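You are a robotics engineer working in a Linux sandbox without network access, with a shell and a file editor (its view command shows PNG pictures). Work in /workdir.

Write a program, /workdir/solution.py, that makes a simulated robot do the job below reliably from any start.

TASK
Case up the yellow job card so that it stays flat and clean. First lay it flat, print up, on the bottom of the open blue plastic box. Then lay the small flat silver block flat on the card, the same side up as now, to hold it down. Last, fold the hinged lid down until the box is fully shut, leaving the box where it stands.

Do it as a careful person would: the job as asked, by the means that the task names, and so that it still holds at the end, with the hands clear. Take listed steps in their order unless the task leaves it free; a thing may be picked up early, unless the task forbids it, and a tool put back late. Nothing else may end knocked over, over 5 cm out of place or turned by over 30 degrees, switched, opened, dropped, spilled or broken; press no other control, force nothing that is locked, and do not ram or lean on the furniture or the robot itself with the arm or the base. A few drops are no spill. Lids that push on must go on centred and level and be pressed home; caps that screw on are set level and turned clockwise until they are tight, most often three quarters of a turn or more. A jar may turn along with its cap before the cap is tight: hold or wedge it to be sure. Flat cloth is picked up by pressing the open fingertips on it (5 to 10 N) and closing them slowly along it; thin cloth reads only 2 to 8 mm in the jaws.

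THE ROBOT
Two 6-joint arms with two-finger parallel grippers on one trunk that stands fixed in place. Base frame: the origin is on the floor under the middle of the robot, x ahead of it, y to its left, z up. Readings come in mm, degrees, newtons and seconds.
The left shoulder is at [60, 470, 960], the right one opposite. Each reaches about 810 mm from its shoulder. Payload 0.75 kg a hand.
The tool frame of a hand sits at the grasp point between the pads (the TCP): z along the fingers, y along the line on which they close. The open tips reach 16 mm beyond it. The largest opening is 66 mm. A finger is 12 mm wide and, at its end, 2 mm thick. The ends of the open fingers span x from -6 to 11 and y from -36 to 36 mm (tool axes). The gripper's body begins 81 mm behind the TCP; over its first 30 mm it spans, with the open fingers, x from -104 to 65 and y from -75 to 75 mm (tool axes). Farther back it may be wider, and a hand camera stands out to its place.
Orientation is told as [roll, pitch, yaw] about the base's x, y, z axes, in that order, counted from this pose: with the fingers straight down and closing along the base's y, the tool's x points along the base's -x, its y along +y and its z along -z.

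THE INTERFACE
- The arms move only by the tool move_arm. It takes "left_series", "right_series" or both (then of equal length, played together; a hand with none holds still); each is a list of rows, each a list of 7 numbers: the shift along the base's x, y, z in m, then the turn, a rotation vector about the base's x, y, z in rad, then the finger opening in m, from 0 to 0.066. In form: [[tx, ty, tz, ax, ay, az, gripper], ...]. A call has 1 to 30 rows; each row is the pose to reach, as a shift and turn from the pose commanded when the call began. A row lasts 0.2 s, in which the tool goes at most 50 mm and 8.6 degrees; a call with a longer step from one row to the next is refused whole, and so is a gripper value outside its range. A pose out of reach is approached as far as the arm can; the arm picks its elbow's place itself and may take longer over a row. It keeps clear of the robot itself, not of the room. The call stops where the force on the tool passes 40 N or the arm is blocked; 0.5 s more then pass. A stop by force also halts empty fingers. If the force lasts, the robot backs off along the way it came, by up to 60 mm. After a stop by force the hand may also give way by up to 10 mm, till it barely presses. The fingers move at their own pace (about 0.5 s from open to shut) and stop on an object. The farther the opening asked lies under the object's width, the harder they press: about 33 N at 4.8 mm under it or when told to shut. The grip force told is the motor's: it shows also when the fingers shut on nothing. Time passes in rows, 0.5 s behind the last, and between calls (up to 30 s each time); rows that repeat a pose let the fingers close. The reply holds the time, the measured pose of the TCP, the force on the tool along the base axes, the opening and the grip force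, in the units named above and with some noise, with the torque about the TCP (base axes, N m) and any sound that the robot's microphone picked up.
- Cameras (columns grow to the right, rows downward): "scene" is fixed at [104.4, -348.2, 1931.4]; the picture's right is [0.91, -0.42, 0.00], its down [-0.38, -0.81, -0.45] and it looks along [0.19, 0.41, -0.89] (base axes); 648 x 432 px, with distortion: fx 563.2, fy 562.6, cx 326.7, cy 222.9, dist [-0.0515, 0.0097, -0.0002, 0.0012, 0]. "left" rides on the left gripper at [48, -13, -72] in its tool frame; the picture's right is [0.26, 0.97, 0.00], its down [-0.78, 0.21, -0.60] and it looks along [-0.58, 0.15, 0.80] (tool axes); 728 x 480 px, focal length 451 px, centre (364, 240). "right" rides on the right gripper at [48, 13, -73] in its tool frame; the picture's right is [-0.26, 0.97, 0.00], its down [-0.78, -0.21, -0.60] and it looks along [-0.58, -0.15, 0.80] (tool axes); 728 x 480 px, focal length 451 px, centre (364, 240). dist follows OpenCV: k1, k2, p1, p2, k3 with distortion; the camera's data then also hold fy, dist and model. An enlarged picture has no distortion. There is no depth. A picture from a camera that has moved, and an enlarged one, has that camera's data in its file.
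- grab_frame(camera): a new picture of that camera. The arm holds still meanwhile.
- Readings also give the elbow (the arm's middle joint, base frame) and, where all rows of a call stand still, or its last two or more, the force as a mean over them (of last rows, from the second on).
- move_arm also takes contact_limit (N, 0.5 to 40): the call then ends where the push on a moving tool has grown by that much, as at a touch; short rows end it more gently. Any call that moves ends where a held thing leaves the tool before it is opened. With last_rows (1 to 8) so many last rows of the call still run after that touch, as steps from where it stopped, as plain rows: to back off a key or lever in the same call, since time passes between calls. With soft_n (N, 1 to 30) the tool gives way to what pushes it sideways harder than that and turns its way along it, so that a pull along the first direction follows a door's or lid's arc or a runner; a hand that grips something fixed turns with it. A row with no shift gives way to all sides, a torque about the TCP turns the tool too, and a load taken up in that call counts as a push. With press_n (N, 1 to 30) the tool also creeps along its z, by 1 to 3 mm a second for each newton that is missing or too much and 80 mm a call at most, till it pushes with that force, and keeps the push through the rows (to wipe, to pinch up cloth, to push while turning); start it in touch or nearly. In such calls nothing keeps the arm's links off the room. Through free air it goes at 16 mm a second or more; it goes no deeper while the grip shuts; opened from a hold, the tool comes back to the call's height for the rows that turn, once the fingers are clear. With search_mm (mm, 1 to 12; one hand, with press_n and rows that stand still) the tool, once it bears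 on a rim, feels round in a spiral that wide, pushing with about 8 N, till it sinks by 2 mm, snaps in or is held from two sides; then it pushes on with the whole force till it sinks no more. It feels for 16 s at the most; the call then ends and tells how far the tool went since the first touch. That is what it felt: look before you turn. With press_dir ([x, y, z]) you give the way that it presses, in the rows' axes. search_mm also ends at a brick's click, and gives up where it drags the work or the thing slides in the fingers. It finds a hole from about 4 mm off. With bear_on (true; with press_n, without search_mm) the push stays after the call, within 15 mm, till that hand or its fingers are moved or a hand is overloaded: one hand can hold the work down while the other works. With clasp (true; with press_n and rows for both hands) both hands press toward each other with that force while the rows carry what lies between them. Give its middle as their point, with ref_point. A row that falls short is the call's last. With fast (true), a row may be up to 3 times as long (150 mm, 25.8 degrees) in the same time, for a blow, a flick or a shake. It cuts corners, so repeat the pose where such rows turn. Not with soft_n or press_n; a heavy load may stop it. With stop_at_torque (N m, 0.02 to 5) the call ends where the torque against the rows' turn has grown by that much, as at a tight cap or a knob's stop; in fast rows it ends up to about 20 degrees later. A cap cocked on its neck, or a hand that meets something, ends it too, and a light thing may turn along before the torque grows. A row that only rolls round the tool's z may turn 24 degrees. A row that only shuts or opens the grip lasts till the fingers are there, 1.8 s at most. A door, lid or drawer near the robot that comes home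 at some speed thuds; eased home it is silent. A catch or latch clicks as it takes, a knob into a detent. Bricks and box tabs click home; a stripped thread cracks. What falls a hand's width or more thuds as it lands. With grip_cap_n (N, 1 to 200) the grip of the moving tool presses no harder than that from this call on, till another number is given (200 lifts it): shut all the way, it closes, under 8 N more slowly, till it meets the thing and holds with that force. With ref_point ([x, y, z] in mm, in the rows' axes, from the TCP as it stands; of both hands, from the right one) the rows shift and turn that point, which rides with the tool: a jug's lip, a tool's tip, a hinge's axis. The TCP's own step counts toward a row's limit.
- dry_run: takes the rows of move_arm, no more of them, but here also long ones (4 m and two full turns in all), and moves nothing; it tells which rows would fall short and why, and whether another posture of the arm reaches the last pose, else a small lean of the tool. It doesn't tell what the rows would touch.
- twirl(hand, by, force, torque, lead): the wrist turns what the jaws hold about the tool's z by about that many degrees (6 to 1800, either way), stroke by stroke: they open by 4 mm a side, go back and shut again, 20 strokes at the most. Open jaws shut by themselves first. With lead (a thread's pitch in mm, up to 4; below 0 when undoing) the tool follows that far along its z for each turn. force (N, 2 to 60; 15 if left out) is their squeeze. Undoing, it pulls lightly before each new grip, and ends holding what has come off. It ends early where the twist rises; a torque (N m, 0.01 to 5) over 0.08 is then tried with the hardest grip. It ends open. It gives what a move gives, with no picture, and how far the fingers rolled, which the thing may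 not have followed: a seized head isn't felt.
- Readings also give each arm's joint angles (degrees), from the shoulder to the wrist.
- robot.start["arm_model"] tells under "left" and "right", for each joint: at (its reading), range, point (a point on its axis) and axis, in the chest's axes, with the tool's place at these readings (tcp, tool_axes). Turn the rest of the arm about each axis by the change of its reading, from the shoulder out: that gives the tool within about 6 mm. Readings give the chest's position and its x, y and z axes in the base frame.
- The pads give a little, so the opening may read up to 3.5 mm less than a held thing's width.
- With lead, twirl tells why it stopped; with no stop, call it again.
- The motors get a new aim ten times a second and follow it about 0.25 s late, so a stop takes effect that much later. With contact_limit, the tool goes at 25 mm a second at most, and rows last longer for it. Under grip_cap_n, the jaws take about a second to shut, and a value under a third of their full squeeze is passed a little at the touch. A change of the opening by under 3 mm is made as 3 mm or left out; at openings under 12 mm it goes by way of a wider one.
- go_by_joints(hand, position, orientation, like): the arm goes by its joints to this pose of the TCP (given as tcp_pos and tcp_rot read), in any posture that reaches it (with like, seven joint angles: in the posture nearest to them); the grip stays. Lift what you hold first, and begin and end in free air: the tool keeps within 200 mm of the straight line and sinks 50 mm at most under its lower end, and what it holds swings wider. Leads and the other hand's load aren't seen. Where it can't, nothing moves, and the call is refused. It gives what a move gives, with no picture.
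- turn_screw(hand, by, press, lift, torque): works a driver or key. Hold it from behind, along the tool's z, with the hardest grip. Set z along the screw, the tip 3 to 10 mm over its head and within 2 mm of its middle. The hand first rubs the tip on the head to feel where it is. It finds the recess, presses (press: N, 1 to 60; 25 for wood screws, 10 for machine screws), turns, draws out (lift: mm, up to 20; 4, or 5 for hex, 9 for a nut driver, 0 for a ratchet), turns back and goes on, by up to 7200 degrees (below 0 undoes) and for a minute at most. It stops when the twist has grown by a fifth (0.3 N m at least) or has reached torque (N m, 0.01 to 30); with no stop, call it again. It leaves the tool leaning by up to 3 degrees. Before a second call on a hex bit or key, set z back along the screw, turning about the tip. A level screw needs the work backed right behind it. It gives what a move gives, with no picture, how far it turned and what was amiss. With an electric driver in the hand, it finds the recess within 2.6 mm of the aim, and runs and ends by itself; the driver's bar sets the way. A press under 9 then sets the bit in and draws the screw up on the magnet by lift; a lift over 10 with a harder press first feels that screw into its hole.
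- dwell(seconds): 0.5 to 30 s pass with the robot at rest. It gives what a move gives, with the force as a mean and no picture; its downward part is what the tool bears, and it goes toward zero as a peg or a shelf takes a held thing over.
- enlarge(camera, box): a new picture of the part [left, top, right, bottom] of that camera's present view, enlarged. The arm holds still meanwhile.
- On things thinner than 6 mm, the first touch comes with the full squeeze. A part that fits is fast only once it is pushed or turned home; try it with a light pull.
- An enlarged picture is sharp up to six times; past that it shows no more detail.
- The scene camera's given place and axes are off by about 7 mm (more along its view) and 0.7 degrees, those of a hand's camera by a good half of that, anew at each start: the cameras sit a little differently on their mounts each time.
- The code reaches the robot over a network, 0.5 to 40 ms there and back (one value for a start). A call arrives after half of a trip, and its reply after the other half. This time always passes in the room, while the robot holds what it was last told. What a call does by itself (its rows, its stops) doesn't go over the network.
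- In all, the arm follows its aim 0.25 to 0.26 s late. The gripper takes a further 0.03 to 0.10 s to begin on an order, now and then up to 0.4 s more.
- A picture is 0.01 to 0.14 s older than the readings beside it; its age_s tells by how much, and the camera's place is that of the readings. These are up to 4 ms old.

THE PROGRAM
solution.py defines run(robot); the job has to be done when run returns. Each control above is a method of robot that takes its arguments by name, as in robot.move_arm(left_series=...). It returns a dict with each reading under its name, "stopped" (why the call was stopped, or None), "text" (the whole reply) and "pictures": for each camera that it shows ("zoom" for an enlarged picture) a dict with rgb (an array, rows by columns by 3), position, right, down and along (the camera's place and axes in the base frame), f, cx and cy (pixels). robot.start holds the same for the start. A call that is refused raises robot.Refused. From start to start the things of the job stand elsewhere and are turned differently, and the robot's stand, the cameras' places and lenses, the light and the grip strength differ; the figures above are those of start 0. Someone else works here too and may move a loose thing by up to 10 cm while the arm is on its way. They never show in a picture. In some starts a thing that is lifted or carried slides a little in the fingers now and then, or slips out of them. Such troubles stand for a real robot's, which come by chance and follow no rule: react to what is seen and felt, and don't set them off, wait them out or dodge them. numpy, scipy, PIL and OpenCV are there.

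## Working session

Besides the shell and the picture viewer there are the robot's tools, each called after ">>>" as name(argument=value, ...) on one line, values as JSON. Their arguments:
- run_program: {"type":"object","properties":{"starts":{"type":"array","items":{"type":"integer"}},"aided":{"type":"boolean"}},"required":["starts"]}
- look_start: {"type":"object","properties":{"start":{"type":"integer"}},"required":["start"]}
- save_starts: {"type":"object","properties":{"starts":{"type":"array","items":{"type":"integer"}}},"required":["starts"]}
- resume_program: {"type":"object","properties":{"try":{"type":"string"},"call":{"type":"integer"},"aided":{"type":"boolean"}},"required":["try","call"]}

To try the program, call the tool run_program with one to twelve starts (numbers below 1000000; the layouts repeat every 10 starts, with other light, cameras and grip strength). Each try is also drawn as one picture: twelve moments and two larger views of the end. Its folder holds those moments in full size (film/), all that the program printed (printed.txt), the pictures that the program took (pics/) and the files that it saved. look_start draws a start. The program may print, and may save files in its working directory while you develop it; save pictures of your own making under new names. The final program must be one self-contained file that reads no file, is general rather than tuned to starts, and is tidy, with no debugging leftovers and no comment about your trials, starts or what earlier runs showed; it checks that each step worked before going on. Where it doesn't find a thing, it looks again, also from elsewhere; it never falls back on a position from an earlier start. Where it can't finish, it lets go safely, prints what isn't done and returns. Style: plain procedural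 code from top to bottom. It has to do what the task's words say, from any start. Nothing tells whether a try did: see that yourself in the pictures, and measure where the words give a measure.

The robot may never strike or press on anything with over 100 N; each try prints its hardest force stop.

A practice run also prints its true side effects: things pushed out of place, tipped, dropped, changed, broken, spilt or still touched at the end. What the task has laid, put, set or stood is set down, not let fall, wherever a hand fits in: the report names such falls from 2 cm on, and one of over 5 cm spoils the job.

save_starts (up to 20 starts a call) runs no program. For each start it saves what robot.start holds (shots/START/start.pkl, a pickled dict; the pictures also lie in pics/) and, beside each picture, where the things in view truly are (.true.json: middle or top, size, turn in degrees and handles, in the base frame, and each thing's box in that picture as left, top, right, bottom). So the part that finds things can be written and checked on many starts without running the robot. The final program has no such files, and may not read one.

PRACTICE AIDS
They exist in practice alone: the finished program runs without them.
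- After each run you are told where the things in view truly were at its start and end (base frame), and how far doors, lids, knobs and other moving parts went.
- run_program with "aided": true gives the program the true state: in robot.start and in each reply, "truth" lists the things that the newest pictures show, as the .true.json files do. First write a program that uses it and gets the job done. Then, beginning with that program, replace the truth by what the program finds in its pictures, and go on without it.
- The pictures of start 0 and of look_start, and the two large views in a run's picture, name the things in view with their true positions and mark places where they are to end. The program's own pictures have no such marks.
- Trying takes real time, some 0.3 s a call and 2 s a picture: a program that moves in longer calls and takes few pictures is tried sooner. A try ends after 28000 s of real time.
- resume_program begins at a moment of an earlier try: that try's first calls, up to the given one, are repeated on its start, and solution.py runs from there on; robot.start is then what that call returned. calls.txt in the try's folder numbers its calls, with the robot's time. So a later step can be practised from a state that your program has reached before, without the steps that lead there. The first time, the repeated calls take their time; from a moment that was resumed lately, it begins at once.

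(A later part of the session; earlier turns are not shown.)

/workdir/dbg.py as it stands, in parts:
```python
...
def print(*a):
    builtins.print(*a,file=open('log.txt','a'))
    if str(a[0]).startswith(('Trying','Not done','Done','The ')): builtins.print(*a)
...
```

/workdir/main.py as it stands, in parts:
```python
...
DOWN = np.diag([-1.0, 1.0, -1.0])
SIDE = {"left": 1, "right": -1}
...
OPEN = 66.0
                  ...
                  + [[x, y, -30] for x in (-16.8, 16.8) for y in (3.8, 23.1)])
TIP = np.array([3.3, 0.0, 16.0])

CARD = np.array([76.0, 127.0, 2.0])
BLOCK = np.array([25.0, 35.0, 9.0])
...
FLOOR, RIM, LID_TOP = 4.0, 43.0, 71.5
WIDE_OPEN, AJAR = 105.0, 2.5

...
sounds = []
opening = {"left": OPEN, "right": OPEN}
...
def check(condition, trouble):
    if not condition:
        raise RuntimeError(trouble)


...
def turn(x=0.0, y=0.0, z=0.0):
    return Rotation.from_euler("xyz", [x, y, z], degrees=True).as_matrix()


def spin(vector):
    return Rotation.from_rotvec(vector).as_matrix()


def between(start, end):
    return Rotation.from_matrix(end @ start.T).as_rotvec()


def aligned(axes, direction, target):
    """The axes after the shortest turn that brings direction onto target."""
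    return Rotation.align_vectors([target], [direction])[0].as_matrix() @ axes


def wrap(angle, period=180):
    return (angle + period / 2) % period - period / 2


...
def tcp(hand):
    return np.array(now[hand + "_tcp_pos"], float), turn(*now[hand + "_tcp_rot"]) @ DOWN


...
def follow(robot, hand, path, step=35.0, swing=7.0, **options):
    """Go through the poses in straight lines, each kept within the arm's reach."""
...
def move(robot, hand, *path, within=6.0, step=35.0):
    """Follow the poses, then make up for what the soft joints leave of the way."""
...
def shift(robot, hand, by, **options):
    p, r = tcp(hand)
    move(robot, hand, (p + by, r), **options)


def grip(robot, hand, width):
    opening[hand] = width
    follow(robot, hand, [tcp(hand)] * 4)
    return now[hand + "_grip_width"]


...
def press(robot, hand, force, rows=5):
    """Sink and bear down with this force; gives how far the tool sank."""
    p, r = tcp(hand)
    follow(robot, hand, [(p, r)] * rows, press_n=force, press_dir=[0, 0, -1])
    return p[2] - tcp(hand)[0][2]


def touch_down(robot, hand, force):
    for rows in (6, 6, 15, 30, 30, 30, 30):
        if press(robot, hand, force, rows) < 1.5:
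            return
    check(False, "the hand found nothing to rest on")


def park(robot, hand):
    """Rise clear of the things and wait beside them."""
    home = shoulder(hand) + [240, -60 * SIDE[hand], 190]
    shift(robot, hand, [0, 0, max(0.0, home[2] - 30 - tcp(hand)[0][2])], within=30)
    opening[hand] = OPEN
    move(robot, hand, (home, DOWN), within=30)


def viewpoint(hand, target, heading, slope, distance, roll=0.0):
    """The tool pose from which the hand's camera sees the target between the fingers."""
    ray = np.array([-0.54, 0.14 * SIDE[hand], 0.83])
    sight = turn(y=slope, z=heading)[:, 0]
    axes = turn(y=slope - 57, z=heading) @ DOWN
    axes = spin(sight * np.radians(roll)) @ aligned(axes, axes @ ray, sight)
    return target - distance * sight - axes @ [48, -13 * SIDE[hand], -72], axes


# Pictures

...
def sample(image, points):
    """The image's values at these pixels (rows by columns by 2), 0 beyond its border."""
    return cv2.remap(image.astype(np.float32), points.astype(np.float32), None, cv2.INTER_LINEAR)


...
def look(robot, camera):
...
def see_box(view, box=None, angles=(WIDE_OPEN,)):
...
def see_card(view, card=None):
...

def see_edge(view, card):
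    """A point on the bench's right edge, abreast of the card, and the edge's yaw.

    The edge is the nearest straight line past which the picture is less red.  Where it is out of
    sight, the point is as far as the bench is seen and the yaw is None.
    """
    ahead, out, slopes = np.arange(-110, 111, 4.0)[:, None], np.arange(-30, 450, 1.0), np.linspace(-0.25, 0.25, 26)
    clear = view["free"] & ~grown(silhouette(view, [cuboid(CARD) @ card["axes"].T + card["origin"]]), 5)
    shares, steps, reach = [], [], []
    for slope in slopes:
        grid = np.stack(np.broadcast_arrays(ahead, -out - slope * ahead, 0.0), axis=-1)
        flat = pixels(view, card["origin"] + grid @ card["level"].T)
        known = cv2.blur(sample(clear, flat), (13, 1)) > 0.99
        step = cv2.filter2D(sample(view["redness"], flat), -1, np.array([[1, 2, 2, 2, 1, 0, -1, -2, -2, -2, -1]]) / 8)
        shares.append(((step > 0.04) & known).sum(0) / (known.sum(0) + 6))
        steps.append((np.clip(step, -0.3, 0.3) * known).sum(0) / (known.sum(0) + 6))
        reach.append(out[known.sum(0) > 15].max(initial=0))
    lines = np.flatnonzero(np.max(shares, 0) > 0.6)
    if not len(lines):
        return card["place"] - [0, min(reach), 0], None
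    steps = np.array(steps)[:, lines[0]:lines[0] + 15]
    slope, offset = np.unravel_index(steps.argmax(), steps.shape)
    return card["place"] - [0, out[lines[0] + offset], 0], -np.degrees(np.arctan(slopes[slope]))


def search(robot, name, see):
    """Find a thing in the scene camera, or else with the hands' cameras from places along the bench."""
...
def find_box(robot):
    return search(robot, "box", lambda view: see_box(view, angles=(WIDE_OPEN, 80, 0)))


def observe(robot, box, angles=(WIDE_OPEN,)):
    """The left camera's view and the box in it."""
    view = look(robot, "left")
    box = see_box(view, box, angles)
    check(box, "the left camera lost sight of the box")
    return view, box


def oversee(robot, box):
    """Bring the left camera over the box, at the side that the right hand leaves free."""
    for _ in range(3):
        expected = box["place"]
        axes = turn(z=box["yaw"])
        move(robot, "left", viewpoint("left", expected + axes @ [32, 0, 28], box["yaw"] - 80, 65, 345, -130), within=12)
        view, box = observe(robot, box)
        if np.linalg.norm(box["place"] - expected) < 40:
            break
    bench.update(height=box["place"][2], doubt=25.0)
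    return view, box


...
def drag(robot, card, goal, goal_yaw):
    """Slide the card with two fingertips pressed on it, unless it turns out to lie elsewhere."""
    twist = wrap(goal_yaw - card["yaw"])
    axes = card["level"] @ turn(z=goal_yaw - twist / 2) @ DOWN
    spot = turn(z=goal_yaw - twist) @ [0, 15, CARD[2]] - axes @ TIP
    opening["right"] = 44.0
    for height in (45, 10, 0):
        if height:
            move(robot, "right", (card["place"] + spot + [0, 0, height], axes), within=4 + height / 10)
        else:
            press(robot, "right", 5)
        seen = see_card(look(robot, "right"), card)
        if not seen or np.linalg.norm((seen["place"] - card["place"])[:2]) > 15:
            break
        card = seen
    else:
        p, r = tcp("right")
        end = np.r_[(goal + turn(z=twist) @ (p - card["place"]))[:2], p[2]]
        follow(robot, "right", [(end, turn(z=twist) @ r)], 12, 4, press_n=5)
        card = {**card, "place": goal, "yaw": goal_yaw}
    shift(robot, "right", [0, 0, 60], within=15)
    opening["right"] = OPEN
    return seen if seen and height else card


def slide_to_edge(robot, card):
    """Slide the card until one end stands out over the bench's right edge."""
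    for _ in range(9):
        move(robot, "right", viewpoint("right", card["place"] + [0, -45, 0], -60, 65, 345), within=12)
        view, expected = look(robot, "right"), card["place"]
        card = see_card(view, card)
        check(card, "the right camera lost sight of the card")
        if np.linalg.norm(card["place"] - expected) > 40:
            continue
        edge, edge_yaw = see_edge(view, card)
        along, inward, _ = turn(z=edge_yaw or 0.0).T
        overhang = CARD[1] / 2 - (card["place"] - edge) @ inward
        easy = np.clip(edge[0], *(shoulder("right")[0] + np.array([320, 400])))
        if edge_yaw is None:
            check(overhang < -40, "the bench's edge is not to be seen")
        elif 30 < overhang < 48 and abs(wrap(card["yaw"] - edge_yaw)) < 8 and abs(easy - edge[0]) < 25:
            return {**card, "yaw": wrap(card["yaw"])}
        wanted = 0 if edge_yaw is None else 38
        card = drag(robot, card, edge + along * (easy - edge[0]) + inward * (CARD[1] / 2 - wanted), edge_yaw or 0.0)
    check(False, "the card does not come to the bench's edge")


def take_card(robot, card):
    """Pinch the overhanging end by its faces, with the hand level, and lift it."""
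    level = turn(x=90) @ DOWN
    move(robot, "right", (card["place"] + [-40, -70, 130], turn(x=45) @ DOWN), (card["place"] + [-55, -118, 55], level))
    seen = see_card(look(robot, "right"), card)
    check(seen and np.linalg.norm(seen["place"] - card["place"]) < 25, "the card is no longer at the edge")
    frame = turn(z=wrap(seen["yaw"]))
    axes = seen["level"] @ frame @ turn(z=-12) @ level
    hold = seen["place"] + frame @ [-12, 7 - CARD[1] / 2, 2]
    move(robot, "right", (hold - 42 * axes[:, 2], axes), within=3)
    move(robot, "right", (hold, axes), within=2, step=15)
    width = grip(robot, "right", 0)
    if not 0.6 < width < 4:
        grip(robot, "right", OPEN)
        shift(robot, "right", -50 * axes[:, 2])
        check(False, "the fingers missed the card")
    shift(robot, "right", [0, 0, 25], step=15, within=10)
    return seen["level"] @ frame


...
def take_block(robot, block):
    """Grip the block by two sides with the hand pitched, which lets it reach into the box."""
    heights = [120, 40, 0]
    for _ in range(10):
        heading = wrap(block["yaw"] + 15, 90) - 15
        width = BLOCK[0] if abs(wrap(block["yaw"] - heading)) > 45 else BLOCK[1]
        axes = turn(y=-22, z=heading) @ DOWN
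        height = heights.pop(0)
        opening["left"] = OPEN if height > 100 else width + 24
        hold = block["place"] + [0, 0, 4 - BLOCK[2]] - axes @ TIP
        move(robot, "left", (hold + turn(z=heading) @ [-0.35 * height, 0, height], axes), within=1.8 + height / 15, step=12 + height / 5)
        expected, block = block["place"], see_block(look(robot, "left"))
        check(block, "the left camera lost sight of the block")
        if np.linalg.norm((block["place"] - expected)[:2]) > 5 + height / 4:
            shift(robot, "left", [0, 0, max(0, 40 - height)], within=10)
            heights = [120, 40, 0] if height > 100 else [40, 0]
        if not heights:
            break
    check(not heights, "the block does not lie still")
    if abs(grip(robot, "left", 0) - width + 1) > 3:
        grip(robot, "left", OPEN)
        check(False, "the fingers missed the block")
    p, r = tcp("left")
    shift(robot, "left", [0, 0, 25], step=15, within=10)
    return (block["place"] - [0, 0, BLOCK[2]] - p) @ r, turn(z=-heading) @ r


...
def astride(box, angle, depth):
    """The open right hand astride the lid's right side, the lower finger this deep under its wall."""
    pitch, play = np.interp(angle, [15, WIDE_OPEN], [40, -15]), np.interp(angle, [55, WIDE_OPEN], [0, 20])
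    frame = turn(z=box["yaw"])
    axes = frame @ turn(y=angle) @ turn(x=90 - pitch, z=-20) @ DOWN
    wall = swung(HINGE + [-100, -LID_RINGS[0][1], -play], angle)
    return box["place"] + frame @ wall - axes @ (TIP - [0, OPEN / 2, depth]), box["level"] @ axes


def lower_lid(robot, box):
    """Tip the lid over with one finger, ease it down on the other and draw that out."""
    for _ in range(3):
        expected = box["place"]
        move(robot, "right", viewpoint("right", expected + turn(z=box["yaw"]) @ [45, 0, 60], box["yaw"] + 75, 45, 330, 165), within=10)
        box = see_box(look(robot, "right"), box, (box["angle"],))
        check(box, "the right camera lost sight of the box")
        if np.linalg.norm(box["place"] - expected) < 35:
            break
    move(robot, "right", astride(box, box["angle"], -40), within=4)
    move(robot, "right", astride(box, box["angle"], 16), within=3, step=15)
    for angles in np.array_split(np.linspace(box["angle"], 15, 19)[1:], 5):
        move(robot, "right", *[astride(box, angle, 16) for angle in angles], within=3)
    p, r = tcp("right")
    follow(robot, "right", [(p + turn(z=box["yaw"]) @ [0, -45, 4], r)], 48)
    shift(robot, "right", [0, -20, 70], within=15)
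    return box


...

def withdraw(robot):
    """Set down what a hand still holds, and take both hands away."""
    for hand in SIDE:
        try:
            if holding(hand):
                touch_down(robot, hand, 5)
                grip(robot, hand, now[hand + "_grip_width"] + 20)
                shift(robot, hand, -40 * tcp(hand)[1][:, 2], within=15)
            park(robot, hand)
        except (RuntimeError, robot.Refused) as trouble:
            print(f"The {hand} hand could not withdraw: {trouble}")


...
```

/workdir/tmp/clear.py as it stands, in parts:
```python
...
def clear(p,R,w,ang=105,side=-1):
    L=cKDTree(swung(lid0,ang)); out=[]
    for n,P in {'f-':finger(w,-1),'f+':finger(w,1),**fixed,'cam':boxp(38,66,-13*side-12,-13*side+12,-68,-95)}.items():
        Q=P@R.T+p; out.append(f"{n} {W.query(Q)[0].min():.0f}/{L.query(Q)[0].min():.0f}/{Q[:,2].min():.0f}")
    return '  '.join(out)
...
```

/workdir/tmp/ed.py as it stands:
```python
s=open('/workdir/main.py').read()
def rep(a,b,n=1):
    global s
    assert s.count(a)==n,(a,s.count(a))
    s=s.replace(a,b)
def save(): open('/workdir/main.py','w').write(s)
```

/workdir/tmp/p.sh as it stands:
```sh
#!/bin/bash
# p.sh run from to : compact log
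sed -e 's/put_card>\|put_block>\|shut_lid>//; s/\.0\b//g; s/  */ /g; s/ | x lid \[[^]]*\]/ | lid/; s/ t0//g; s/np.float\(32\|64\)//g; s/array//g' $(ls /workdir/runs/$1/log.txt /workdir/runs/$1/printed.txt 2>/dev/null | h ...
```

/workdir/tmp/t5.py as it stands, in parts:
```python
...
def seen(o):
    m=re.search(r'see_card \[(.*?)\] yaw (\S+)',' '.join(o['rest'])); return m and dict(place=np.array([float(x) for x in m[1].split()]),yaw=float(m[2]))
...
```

```bash
cd /workdir && python3 - <<'E'
exec(open('tmp/ed.py').read())
a=s.index('def viewpoint'); b=s.index('# Pictures')
s=s[:a]+'''def facing(hand, target, axes, distance):
    """The pose with these axes from which the hand's camera sees the target between the fingers."""
    return target - axes @ ((CAMERA + distance * SIGHT) * [1, SIDE[hand], 1]), axes


def viewpoint(hand, target, heading, slope, distance, roll=0.0):
    sight = turn(y=slope, z=heading)[:, 0]
    axes = turn(y=slope - 57, z=heading) @ DOWN
    axes = aligned(axes, axes @ (SIGHT * [1, SIDE[hand], 1]), sight)
    return facing(hand, target, spin(sight * np.radians(roll)) @ axes, distance)


'''+s[b:]
rep('TIP = np.array([3.3, 0.0, 16.0])\n','TIP = np.array([3.3, 0.0, 16.0])\nCAMERA, SIGHT = np.array([48.0, -13.0, -72.0]), np.array([-0.54, 0.14, 0.83])\n')
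rep('box["yaw"] - 80, 65, 345, -130)','box["yaw"] - 71, 64, 340, -130)')
rep('def see_edge(view, card):','def see_edge(view, card, image):')
rep('past which the picture is less red.  Where it is out of\n    sight,','past which the image\'s values drop.  Where it is out\n    of sight,')
rep('sample(view["redness"], flat)','sample(image, flat)')
rep('see_edge(view, card)\n','see_edge(view, card, view["redness"])\n')
rep('''        follow(robot, "right", [(end, turn(z=twist) @ r)], 12, 4, press_n=5)
''','''        for _ in range(2):
            follow(robot, "right", [(np.r_[end, tcp("right")[0][2]], turn(z=twist) @ r)], 12, 4, press_n=5)
''')
rep('end = np.r_[(goal + turn(z=twist) @ (p - card["place"]))[:2], p[2]]','end = (goal + turn(z=twist) @ (p - card["place"]))[:2]')
rep('elif 30 < overhang < 48','elif 30 < overhang < 50')
rep('wanted = 0 if edge_yaw is None else 38','wanted = 0 if edge_yaw is None else 39')
a=s.index('    level = turn(x=90) @ DOWN'); b=s.index('    hold = seen["place"]')
s=s[:a]+'''    level = turn(x=90) @ DOWN
    move(robot, "right", (card["place"] + [-40, -70, 130], turn(x=45) @ DOWN), within=30)
    for _ in range(4):
        expected, frame = card["place"], turn(z=wrap(card["yaw"]))
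        move(robot, "right", (expected + frame @ [-55, -118, 55], frame @ level))
        view = look(robot, "right")
        card = see_card(view, card)
        check(card, "the right camera lost sight of the card")
        if np.linalg.norm(card["place"] - expected) < 15:
            break
    edge, edge_yaw = see_edge(view, card, np.log(view["rgb"][..., 0] + 6) / 3)
    check(edge_yaw is None or card["place"][1] - edge[1] < CARD[1] / 2 - 5, "the card no longer stands out over the edge")
    frame = turn(z=wrap(card["yaw"]))
    axes = card["level"] @ frame @ turn(z=-12) @ level
'''+s[b:]
rep('hold = seen["place"] + frame','hold = card["place"] + frame')
rep('return seen["level"] @ frame','return card["level"] @ frame')
rep('turn(z=heading) @ [-0.35 * height, 0, height]','turn(z=heading) @ [min(18 - 0.85 * height, 0), 0, height]')
rep('doubt=25.0','doubt=35.0')
a=s.index('def lower_lid'); b=s.index('def withdraw')
s=s[:a]+'''def sight_box(robot, box, angle):
    """The box as the right hand finds it in its posture for this angle of the lid."""
    for _ in range(3):
        expected = box["place"]
        target = expected + turn(z=box["yaw"]) @ [10 + angle / 3, 0, 35 + angle / 4]
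        move(robot, "right", facing("right", target, astride(box, angle, 0)[1], 290 + angle / 3), within=10)
        box = see_box(look(robot, "right"), box, LID_ANGLES)
        check(box, "the right camera lost sight of the box")
        if np.linalg.norm(box["place"] - expected) < 35:
            break
    return box


def lower_lid(robot, low):
    """Tip the lid over with one finger, ease it down on the other and draw that out.

    The readings are off by other amounts in each posture, so the way leads from the box as seen
    in the first posture (high) to the box as seen in the last (low).
    """
    def pose(angle):
        share = (high["angle"] - angle) / (high["angle"] - LAST_ANGLE)
        box = {key: high[key] + share * (low[key] - high[key]) for key in ("place", "yaw")}
        box["level"] = spin(share * between(high["level"], low["level"])) @ high["level"]
        return astride(box, angle, np.interp(angle, [55, WIDE_OPEN], [16, 42]))

    high = sight_box(robot, low, low["angle"])
    move(robot, "right", astride(high, high["angle"], -40), within=4)
    high = see_box(look(robot, "right"), high, [high["angle"]]) or high
    move(robot, "right", astride(high, high["angle"], -15), within=3)
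    move(robot, "right", pose(high["angle"]), within=3, step=15)
    for angles in np.array_split(np.linspace(high["angle"], LAST_ANGLE, 19)[1:], 5):
        move(robot, "right", *map(pose, angles), within=3)
    p, r = tcp("right")
    follow(robot, "right", [(p + turn(z=low["yaw"]) @ [0, -45, 4], r)], 48)
    shift(robot, "right", [0, -20, 70], within=15)


def press_lid(robot, box):
    """Press over the catch, harder and harder, until it clicks."""
    axes = box["level"] @ turn(y=-33, z=box["yaw"] + 65) @ DOWN
    spot = box["place"] + turn(z=box["yaw"]) @ [-42, 0, LID_TOP + 6] - axes @ TIP
    move(robot, "right", (spot + [0, 0, 50], axes))
    grip(robot, "right", 0)
    move(robot, "right", (spot + [0, 0, 10], axes), within=3, step=15)
    touch_down(robot, "right", 4)
    for force in (8, 12, 16, 20, 25, 30):
        last = clicked()
        press(robot, "right", force)
        if last:
            break
    shift(robot, "right", [0, 0, 70], within=20)
    opening["right"] = OPEN


def clicked():
    return any("click" in sound for sound in sounds)


def shut_lid(robot):
    park(robot, "left")
    box = sight_box(robot, find_box(robot), LAST_ANGLE)
    if box["angle"] > AJAR:
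        sounds.clear()
        lower_lid(robot, box)
        box = sight_box(robot, box, LAST_ANGLE)
        check(box["angle"] == AJAR, "the lid did not come down")
    press_lid(robot, box)
    check(clicked(), "the catch did not click")
    check(sight_box(robot, box, LAST_ANGLE)["angle"] == AJAR, "the lid stands open")
    park(robot, "right")


'''+s[b:]
rep('WIDE_OPEN, AJAR = 105.0, 2.5','WIDE_OPEN, LAST_ANGLE, AJAR = 105.0, 15.0, 2.5\nLID_ANGLES = (WIDE_OPEN, 90.0, 75.0, AJAR)')
rep('np.interp(angle, [15, WIDE_OPEN], [40, -15]), np.interp(angle, [55, WIDE_OPEN], [0, 20])','np.interp(angle, [LAST_ANGLE, WIDE_OPEN], [40, -15]), np.interp(angle, [55, WIDE_OPEN], [0, 15])')
rep('see_box(view, angles=(WIDE_OPEN, 80, 0))','see_box(view, angles=LID_ANGLES)')
rep('''def observe(robot, box, angles=(WIDE_OPEN,)):''','''def observe(robot, box):''')
rep('''    box = see_box(view, box, angles)
    check(box, "the left''','''    box = see_box(view, box)
    check(box, "the left''')
save()
E
cat main.py dbg.py > solution.py; python3 -c "import main"
```

```text
(no output)
```

>>> run_program(starts=[0,8,21,24,27,29,32,33], aided=true)

```text
start 0: the program ran to its end; ended at 183 s after 163 calls; force stops 0; side effects: none; picture: runs/020_start0/film.png
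truly, at the start (base frame, mm): job card middle [390.0, -170.0, 901.0], turned -90.0 degrees; lunch box top [410.0, 70.0, 904.0], turned -90.0 degrees; gauge block middle [370.0, 280.0, 904.0], turned 0.0 degrees; lunch box lid middle [522.0, 70.0, 1010.0], turned to 105.0 degrees (shut 0.0, open 105.0); lunch box middle [410.0, 70.0, 921.0], turned -90.0 degrees; rubber stamp middle [570.0, 250.0, 939.0], turned -90.0 degrees
truly, at the end (base frame, mm): job card middle [392.0, 98.0, 905.0], turned -104.0 degrees; lunch box top [397.0, 72.0, 904.0], turned -92.0 degrees; gauge block middle [400.0, 98.0, 911.0], turned -52.0 degrees; lunch box lid middle [395.0, 72.0, 967.0], turned to -0.0 degrees (shut 0.0, open 105.0); parts carton middle [410.0, 570.0, 935.0], turned -88.0 degrees; rubber stamp middle [570.0, 250.0, 939.0], turned -90.0 degrees; lunch box middle [397.0, 72.0, 921.0], turned -92.0 degrees
truly, parts that move: lunch box lid turns from 0 (shut) to 105 (open) degrees: 105 at the start, -0 to 105 on the way, -0 at the end; stamps drawer slides from 0 (shut) to 368 (open) mm: 0 at the start, 0 to 0 on the way, 0 at the end; job clock mode dial turns from 0 (shut) to 70 (open) degrees: -0 at the start, -0 to -0 on the way, -0 at the end; job clock punch button slides from 0 (shut) to 5 (open) mm: -0 at the start, -0 to -0 on the way, -0 at the end
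Done: the card lies under the block in the shut box.

start 8: the program ran to its end; ended at 158 s after 137 calls; force stops 0; side effects: none; picture: runs/020_start8/film.png
truly, at the start (base frame, mm): job card middle [440.0, -220.0, 901.0], turned -90.0 degrees; lunch box top [460.0, 20.0, 904.0], turned -90.0 degrees; gauge block middle [420.0, 230.0, 904.0], turned 0.0 degrees; lunch box lid middle [572.0, 20.0, 1010.0], turned to 105.0 degrees (shut 0.0, open 105.0); parts carton middle [460.0, 520.0, 935.0], turned -88.0 degrees; parts carton middle [460.0, 780.0, 935.0], turned -90.0 degrees
truly, at the end (base frame, mm): job card middle [455.0, 38.0, 905.0], turned -92.0 degrees; lunch box top [459.0, 21.0, 904.0], turned -89.0 degrees; gauge block middle [456.0, 33.0, 911.0], turned -48.0 degrees; lunch box lid middle [457.0, 21.0, 967.0], turned to -0.0 degrees (shut 0.0, open 105.0); parts carton middle [460.0, 520.0, 935.0], turned -88.0 degrees
truly, parts that move: lunch box lid turns from 0 (shut) to 105 (open) degrees: 105 at the start, -0 to 105 on the way, -0 at the end; stamps drawer slides from 0 (shut) to 368 (open) mm: 0 at the start, 0 to 0 on the way, 0 at the end; job clock mode dial turns from 0 (shut) to 70 (open) degrees: -0 at the start, -0 to -0 on the way, -0 at the end; job clock punch button slides from 0 (shut) to 5 (open) mm: -0 at the start, -0 to -0 on the way, -0 at the end
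Done: the card lies under the block in the shut box.

start 21: the program ran to its end; ended at 179 s after 157 calls; force stops 0; side effects: none; picture: runs/020_start21/film.png
truly, at the start (base frame, mm): job card middle [440.0, -220.0, 901.0], turned -90.0 degrees; lunch box top [460.0, 20.0, 904.0], turned -90.0 degrees; gauge block middle [420.0, 230.0, 904.0], turned 0.0 degrees; lunch box lid middle [572.0, 20.0, 1010.0], turned to 105.0 degrees (shut 0.0, open 105.0); lunch box middle [460.0, 20.0, 921.0], turned -90.0 degrees
truly, at the end (base frame, mm): job card middle [462.0, 46.0, 905.0], turned -89.0 degrees; lunch box top [461.0, 21.0, 904.0], turned -90.0 degrees; gauge block middle [466.0, 44.0, 911.0], turned -50.0 degrees; lunch box lid middle [458.0, 21.0, 967.0], turned to -0.0 degrees (shut 0.0, open 105.0); parts carton middle [460.0, 520.0, 935.0], turned -88.0 degrees
truly, parts that move: lunch box lid turns from 0 (shut) to 105 (open) degrees: 105 at the start, -0 to 105 on the way, -0 at the end; stamps drawer slides from 0 (shut) to 368 (open) mm: 0 at the start, 0 to 0 on the way, 0 at the end; job clock mode dial turns from 0 (shut) to 70 (open) degrees: -0 at the start, -0 to -0 on the way, -0 at the end; job clock punch button slides from 0 (shut) to 5 (open) mm: -0 at the start, -0 to -0 on the way, -0 at the end
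Trying to lay the card in the box: the right camera lost sight of the card
Done: the card lies under the block in the shut box.

start 24: the program ran to its end; ended at 168 s after 149 calls; force stops 0; side effects: none; picture: runs/020_start24/film.png
truly, at the start (base frame, mm): job card middle [440.0, -220.0, 901.0], turned -90.0 degrees; lunch box top [460.0, 20.0, 904.0], turned -90.0 degrees; gauge block middle [420.0, 230.0, 904.0], turned 0.0 degrees; lunch box lid middle [572.0, 20.0, 1010.0], turned to 105.0 degrees (shut 0.0, open 105.0); parts carton middle [460.0, 520.0, 935.0], turned -88.0 degrees; parts carton middle [460.0, 780.0, 935.0], turned -90.0 degrees
truly, at the end (base frame, mm): job card middle [460.0, 33.0, 905.0], turned -88.0 degrees; lunch box top [461.0, 21.0, 904.0], turned -90.0 degrees; gauge block middle [463.0, 35.0, 911.0], turned -48.0 degrees; lunch box lid middle [458.0, 21.0, 967.0], turned to -0.0 degrees (shut 0.0, open 105.0)
truly, parts that move: lunch box lid turns from 0 (shut) to 105 (open) degrees: 105 at the start, -0 to 105 on the way, -0 at the end; stamps drawer slides from 0 (shut) to 368 (open) mm: 0 at the start, 0 to 0 on the way, 0 at the end; job clock mode dial turns from 0 (shut) to 70 (open) degrees: -0 at the start, -0 to -0 on the way, -0 at the end; job clock punch button slides from 0 (shut) to 5 (open) mm: -0 at the start, -0 to -0 on the way, -0 at the end
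Done: the card lies under the block in the shut box.

start 27: the program ran to its end; ended at 157 s after 137 calls; force stops 0; side effects: none; picture: runs/020_start27/film.png
truly, at the start (base frame, mm): job card middle [440.0, -220.0, 901.0], turned -90.0 degrees; lunch box top [460.0, 20.0, 904.0], turned -90.0 degrees; gauge block middle [420.0, 230.0, 904.0], turned 0.0 degrees; lunch box lid middle [572.0, 20.0, 1010.0], turned to 105.0 degrees (shut 0.0, open 105.0); lunch box middle [460.0, 20.0, 921.0], turned -90.0 degrees
truly, at the end (base frame, mm): job card middle [459.0, 39.0, 905.0], turned -91.0 degrees; lunch box top [461.0, 21.0, 904.0], turned -90.0 degrees; gauge block middle [461.0, 34.0, 911.0], turned -49.0 degrees; lunch box lid middle [458.0, 21.0, 967.0], turned to -0.0 degrees (shut 0.0, open 105.0); parts carton middle [460.0, 520.0, 935.0], turned -88.0 degrees
truly, parts that move: lunch box lid turns from 0 (shut) to 105 (open) degrees: 105 at the start, 0 to 105 on the way, -0 at the end; stamps drawer slides from 0 (shut) to 368 (open) mm: 0 at the start, 0 to 0 on the way, 0 at the end; job clock mode dial turns from 0 (shut) to 70 (open) degrees: -0 at the start, -0 to -0 on the way, -0 at the end
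Done: the card lies under the block in the shut box.

start 29: the program ran to its end; ended at 156 s after 141 calls; force stops 0; side effects: none; picture: runs/020_start29/film.png
truly, at the start (base frame, mm): job card middle [390.0, -220.0, 901.0], turned -90.0 degrees; lunch box top [410.0, 20.0, 904.0], turned -90.0 degrees; gauge block middle [370.0, 230.0, 904.0], turned 0.0 degrees; lunch box lid middle [522.0, 20.0, 1010.0], turned to 105.0 degrees (shut 0.0, open 105.0); lunch box middle [410.0, 20.0, 921.0], turned -90.0 degrees; rubber stamp middle [570.0, 200.0, 939.0], turned -90.0 degrees
truly, at the end (base frame, mm): job card middle [406.0, 39.0, 905.0], turned -92.0 degrees; lunch box top [411.0, 20.0, 904.0], turned -89.0 degrees; gauge block middle [412.0, 37.0, 911.0], turned -51.0 degrees; lunch box lid middle [408.0, 20.0, 967.0], turned to -0.0 degrees (shut 0.0, open 105.0); parts carton middle [410.0, 520.0, 935.0], turned -88.0 degrees; rubber stamp middle [570.0, 200.0, 939.0], turned -90.0 degrees; parts carton middle [410.0, 780.0, 935.0], turned -90.0 degrees
truly, parts that move: lunch box lid turns from 0 (shut) to 105 (open) degrees: 105 at the start, -0 to 105 on the way, -0 at the end; stamps drawer slides from 0 (shut) to 368 (open) mm: 0 at the start, 0 to 0 on the way, 0 at the end; job clock mode dial turns from 0 (shut) to 70 (open) degrees: -0 at the start, -0 to -0 on the way, -0 at the end; job clock punch button slides from 0 (shut) to 5 (open) mm: -0 at the start, -0 to -0 on the way, -0 at the end
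Done: the card lies under the block in the shut box.

start 32: the program ran to its end; ended at 159 s after 134 calls; force stops 0; side effects: none; picture: runs/020_start32/film.png
truly, at the start (base frame, mm): job card middle [390.0, -270.0, 901.0], turned -90.0 degrees; lunch box top [410.0, -30.0, 904.0], turned -90.0 degrees; gauge block middle [370.0, 180.0, 904.0], turned 0.0 degrees; lunch box lid middle [522.0, -30.0, 1010.0], turned to 105.0 degrees (shut 0.0, open 105.0); parts carton middle [410.0, 470.0, 935.0], turned -88.0 degrees; parts carton middle [410.0, 730.0, 935.0], turned -90.0 degrees
truly, at the end (base frame, mm): job card middle [412.0, -11.0, 905.0], turned -87.0 degrees; lunch box top [412.0, -29.0, 904.0], turned -90.0 degrees; gauge block middle [416.0, -15.0, 911.0], turned -54.0 degrees; lunch box lid middle [409.0, -29.0, 967.0], turned to -0.0 degrees (shut 0.0, open 105.0); parts carton middle [410.0, 470.0, 935.0], turned -88.0 degrees; rubber stamp middle [570.0, 150.0, 939.0], turned -90.0 degrees
truly, parts that move: lunch box lid turns from 0 (shut) to 105 (open) degrees: 105 at the start, -0 to 105 on the way, -0 at the end; stamps drawer slides from 0 (shut) to 368 (open) mm: 0 at the start, 0 to 0 on the way, 0 at the end; job clock mode dial turns from 0 (shut) to 70 (open) degrees: -0 at the start, -0 to -0 on the way, -0 at the end
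Done: the card lies under the block in the shut box.

start 33: the program ran to its end; ended at 178 s after 163 calls; force stops 0; side effects: none; picture: runs/020_start33/film.png
truly, at the start (base frame, mm): job card middle [390.0, -270.0, 901.0], turned -90.0 degrees; lunch box top [410.0, -30.0, 904.0], turned -90.0 degrees; gauge block middle [370.0, 180.0, 904.0], turned 0.0 degrees; lunch box lid middle [522.0, -30.0, 1010.0], turned to 105.0 degrees (shut 0.0, open 105.0); parts carton middle [410.0, 470.0, 935.0], turned -88.0 degrees; lunch box middle [410.0, -30.0, 921.0], turned -90.0 degrees; parts carton middle [410.0, 730.0, 935.0], turned -90.0 degrees
truly, at the end (base frame, mm): job card middle [406.0, -16.0, 905.0], turned -90.0 degrees; lunch box top [411.0, -30.0, 904.0], turned -89.0 degrees; gauge block middle [413.0, -17.0, 911.0], turned -56.0 degrees; lunch box lid middle [408.0, -30.0, 967.0], turned to -0.0 degrees (shut 0.0, open 105.0); parts carton middle [410.0, 470.0, 935.0], turned -88.0 degrees; rubber stamp middle [570.0, 150.0, 939.0], turned -90.0 degrees
truly, parts that move: lunch box lid turns from 0 (shut) to 105 (open) degrees: 105 at the start, -0 to 105 on the way, -0 at the end; stamps drawer slides from 0 (shut) to 368 (open) mm: 0 at the start, 0 to 0 on the way, 0 at the end; job clock mode dial turns from 0 (shut) to 70 (open) degrees: -0 at the start, -0 to -0 on the way, -0 at the end; job clock punch button slides from 0 (shut) to 5 (open) mm: -0 at the start, -0 to -0 on the way, -0 at the end
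Done: the card lies under the block in the shut box.
```

```bash
cd /workdir && cp main.py main_v1.py && cat > tmp/sum.py <<'E'
import sys,glob,re,collections,numpy as np
M=collections.defaultdict(list)
for d in sorted(sum((glob.glob(f'/workdir/runs/{p}*') for p in sys.argv[1:]),[])):
    try: L=open(d+'/log.txt').read().split('\n')
    except: continue
    out=[]; last={}; ph=''
    for l in L:
        if l.startswith('LOOK'): ph=l.split()[1][0]+':'+l.split('[')[1][:-1].replace('put_card>','').replace('put_block>','').replace('shut_lid>','').replace('>observe',''); t=l.split()[2]
        elif l.startswith('   TRUE'):
            for k,name in (('h box','box'),('card','card'),('block','block')):
                m=re.search(k+r' (\[.*?\]) (\S+) t(\S*)',l)
                if not m: continue
                p=np.r_[eval(m[1]),float(m[2]),float(m[3] or 0)]
                if name in last:
                    dd=p-last[name]
                    if name=='box' and (np.abs(dd[:2]).max()>2 or abs(dd[3])>1.5): out.append(f'BOX{dd[[0,1,3]].round().astype(int).tolist()}@{ph},{t}')
                    if name=='block' and np.abs(dd[:2]).max()>5 and p[2]<906: out.append(f'block{dd[[0,1,3]].round().astype(int).tolist()}t{p[4]:.0f}@{t}')
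                last[name]=p
        elif l.startswith('   see_'):
            m=re.search(r' m (\d\.\d+)',l); n=l.split()[0]
            if m: M[ph,n].append(float(m[1]))
            elif l.endswith('None') and n!='see_edge' and not (n=='see_card_in' and 'oversee' in ph): out.append(f'{n}None@{ph},{t}')
        elif l.startswith(('Trying','Not','The')): out.append('<'+l.split(': ',1)[-1][:50]+'>')
    if len(last)==3:
        b=last['box']; a=np.radians(b[3]+90); R=np.array([[np.cos(a),np.sin(a)],[-np.sin(a),np.cos(a)]])
        fin=f"card {(R@(last['card']-b)[:2]).round()} y{last['card'][3]-b[3]:.0f} z{last['card'][2]:.0f} t{last['card'][4]:.0f} blk {(last['block']-last['card'])[:3].round()} t{last['block'][4]:.0f}"
    else: fin=''
    print(d.split('/')[-1],fin,*out)
print('low matches:',{f'{k[0]}/{k[1][4:]}':(min(v),round(float(np.median(v)),2)) for k,v in M.items() if min(v)<.5})
E
python3 tmp/sum.py 020; bash tmp/p.sh 020_start0 | sed -n '/LOOK right.*take_card/,/put_block\|take_block/p' | grep -v "LOOK\|park\|see_box" | sed 's/| block[^|]*| lid[^|]*| h//' | cut -c1-130 | head -70
```

```text
020_start0 card [-6. 26.] y-12 z905 t0 blk [8. 0. 6.] t0 BOX[-5, 0, -2]@l:lay_card,t=81.3 BOX[-10, 0, -1]@l:observe,t=90.5
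020_start21 card [ 1. 25.] y1 z905 t0 blk [ 4. -2.  6.] t0 see_cardNone@r:slide_to_edge>drag,t=16.8 see_cardNone@r:slide_to_edge,t=20.6 <the right camera lost sight of the card>
020_start24 card [-1. 12.] y2 z905 t0 blk [3. 2. 6.] t0 see_cardNone@r:slide_to_edge>drag,t=16.3
020_start27 card [-2. 18.] y-1 z905 t0 blk [ 2. -5.  6.] t0
020_start29 card [-5. 19.] y-3 z905 t0 blk [ 6. -2.  6.] t0
020_start32 card [ 0. 18.] y3 z905 t0 blk [ 4. -4.  6.] t0
020_start33 card [-5. 14.] y-1 z905 t0 blk [ 7. -1.  6.] t0
020_start8 card [-4. 17.] y-3 z905 t0 blk [ 1. -5.  6.] t0
low matches: {'r:slide_to_edge>drag/card': (0.41, 0.68), 'l:lay_card/box': (0.37, 0.45), 'l:lay_card>see_held_card/box': (0.42, 0.49), 'l:lay_block/card': (0.36, 0.46), 'r:sight_box/box': (0.42, 0.68), 'r:lower_lid/box': (0.44, 0.46)}
 TRUE card [455, -384, 901] -94  box [410, 70, 921] -90
 see_card [ 402.5 -342.6 885.1] yaw 7.6 lean [-3.9 5. ] m 0.81 
 r t=51.1 [take_card] [ 364.7 -470.5 940.9] err [ 1.1 -3.7 0.8] 1 F 6 w 66 
 TRUE card [455, -384, 901] -94  box [410, 70, 921] -90
 see_card [ 405.1 -339. 888.4] yaw 8.7 lean [-4.2 4.6] m 0.90 
 see_edge (([ 405.1, -362. , 888.4]), (7.40691212849523))
 r t=52.2 [take_card] [ 396.2 -437.3 894.9] err [-3.1 1.1 1.3] 1.1 F 6 w 66 
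 r t=52.9 [take_card] [ 399.2 -436.7 892.5] err [-0.1 1.7 -1.1] 0.3 F 5 w 66 
 r t=54.1 [take_card] [ 401.6 -398.1 884.1] err [-0.2 -1.5 -6.3] 1.4 F 11 w 66 
 r t=54.8 [take_card] [ 401.6 -395.8 886.9] err [-0.2 0.8 -3.5] 0.6 F 16 w 66 
 r t=55.6 [take_card] [ 402.4 -395.9 890.3] err [ 0.6 0.7 -0.1] 0.2 F 16 w 66 
 r t=57.3 [take_card>grip] [ 402.4 -395.8 892.1] err [0. 0.1 1.8] 0.6 F 6 w 1.3 
 r t=58.2 [take_card] [ 403.2 -396. 913.3] err [ 0.8 -0.2 -3.8] 0.4 F 13 w 1.2 
 r t=61 [lay_card] [ 404.4 -165.8 1026.7] err [-0.4 -2.4 -4.9] 1.6 F 7 w 1.2 
 TRUE card [446, -144, 1031] -91 t28  box [410, 70, 921] -90
 r t=63.2 [lay_card] [ 396.9 25.5 1029.6] err [-0.1 -1.5 8.6] 1.4 F 16 w 1.2 
 r t=63.9 [lay_card] [ 397.7 28.9 1022.7] err [0.7 1.9 1.7] 0.6 F 15 w 1.2 
 TRUE card [440, 49, 1023] -90 t28  box [410, 70, 921] -90
 TRUE card [439, 49, 1022] -90 t28  box [410, 70, 921] -90
 see_card_in origin [ 28.8 -21.4 121.5] rpy [-27.5 8.1 -4.2] m 0.83
 tool in box [ 10.5 -60.8 146.2] tip on card [-19. -30. 1.] tool yaw on card 10.5
 r t=66.3 [lay_card] [366.6 68.2 993.1] err [1. 0.8 3.8] 0.7 F 5 w 1.2 
 r t=67 [lay_card] [365.6 68.1 989.5] err [-0. 0.7 0.2] 0.4 F 6 w 1.2 
 TRUE card [411, 87, 987] -91 t31  box [410, 70, 921] -90
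 see_card_in origin [ 0.1 17.6 87.4] rpy [-31.8 -1.3 -0.5] m 0.82
 tool in box [-19.2 -21.1 112.2] tip on card [-19. -30. 1.] tool yaw on card 9.5
 r t=68.7 [lay_card] [361.9 69. 952.1] err [-2.6 1.4 0. ] 0.4 F 5 w 1.2 
 r t=69.4 [lay_card] [365.2 67.3 951.5] err [ 0.7 -0.3 -0.6] 0.2 F 4 w 1.2 
 TRUE card [415, 84, 947] -92 t30  box [410, 70, 921] -90
 see_card_in origin [ 4.7 14. 47.4] rpy [-30.4 -0.2 -1.5] m 0.82
 tool in box [-15.5 -24. 71.1] tip on card [-20. -29. 1.] tool yaw on card 8.3
 r t=70.4 [lay_card] [360.1 67.6 950.6] err [ 0.5 -2.9 -4.1] 0.8 F 13 w 1.2 
 r t=71.1 [lay_card] [360.1 69. 952.6] err [ 0.5 -1.5 -2.1] 0.4 F 17 w 1.2 
 r t=71.9 [lay_card] [358.2 70.9 953.3] err [-1.4 0.4 -1.4] 0.4 F 14 w 1.2 
 TRUE card [407, 90, 950] -90 t30  box [410, 70, 921] -90
 see_card_in origin [-3.4 19.6 50.4] rpy [-30.8 0.3 -0.3] m 0.79
 tool in box [-22.5 -19.6 75.1] tip on card [-20. -30. 1.] tool yaw on card 8.2
 r t=73 [lay_card] [359.3 73.4 949.8] err [-0.4 4.5 8.8] 1.1 F 7 w 1.2 
 r t=73.8 [lay_card] [360.2 68.8 941.3] err [ 0.5 -0.1 0.3] 0.4 F 4 w 1.2 
 r t=75.3 [lay_card>grip] [360.4 67.5 939.3] err [ 0.2 -1.3 -2. ] 0.5 F 6 w 14.2 
 r t=76.4 [lay_card] [363.5 56.6 932.8] err [ 0.3 -2.7 -4. ] 0.4 F 20 w 30.1 
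 r t=77.2 [lay_card] [364.5 58.4 936. ] err [ 1.3 -0.9 -0.8] 0.5 F 20 w 30.1 
 r t=78.1 [lay_card] [363.8 64. 929.4] err [ 0.6 -0.1 1.7] 0.6 F 20 w 50.2 
 r t=79.1 [lay_card] [366. 69.3 924.9] err [ 3.4 -0.1 6.2] 0.9 F 24 w 65.8 
 r t=79.8 [lay_card] [366.1 69.1 924.7] err [ 3.5 -0.3 6. ] 0.7 F 21 w 65.5 
 r t=80.5 [lay_card] [366.2 69. 924.6] err [ 3.6 -0.4 5.9] 0.7 F 14 w 65.7 
 r t=81.3 [lay_card] [366.2 69. 924.7] err [ 3.6 -0.4 6. ] 0.7 F 29 w 65.7 
 TRUE card [399, 96, 905] -104  box [405, 70, 922] -92
 see_card_in origin [-7. 25.2 3.8] rpy [ -0.3 -1.3 -12.5] m 0.73
 r t=82.7 [lay_card] [352.1 71.3 928.4] err [-14.1 2.3 -26.3] 2.6 F 27 w 66 
 r t=83.6 [lay_card] [362. 71.4 942.3] err [ -4.2 2.4 -12.4] 1.5 F 17 w 66 
 r t=84.3 [lay_card] [366.5 69.4 944.2] err [ 0.3 0.4 -10.5] 1.3 F 5 w 66 
 r t=85.1 [lay_card] [368.1 69.1 953.7] err [ 1.9 0.1 -1. ] 0.6 F 20 w 66 
 r t=86.2 [lay_card] [ 347.6 52.8 1028.4] err [3.9 2.1 0.8] 0.7 F 7 w 66 
 TRUE card [390, 96, 905] -106  box [395, 70, 922] -93
 see_card_in origin [-6.8 25.5 4.9] rpy [ 0.1 -0.6 -12.5] m 0.87
 TRUE card [390, 96, 905] -106  box [395, 70, 922] -93
 l t=91.6 [oversee] [ 408.6 200.5 1152.8] err [-1.2 -2. -5. ] 0.9 F 18 w 66 
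 TRUE card [390, 96, 905] -106  box [395, 70, 922] -93
 see_card_in origin [-6.9 25.3 5. ] rpy [ 0.3 -0.3 -12.5] m 0.95
 block_on_card False
 see_card_in origin [-6.9 25.3 5. ] rpy [ 0.3 -0.3 -12.5] m 0.95
 TRUE card [390, 96, 905] -106  box [395, 70, 922] -93
 see_block [358.6 271.5 905.8] yaw -91.3 lean [ 0.6 -0.2] m 0.74 
 l t=96.8 [take_block] [ 265.8 277.2 1044.8] err [-5.9 3.8 7.9] 1.1 F 7 w 66 
```

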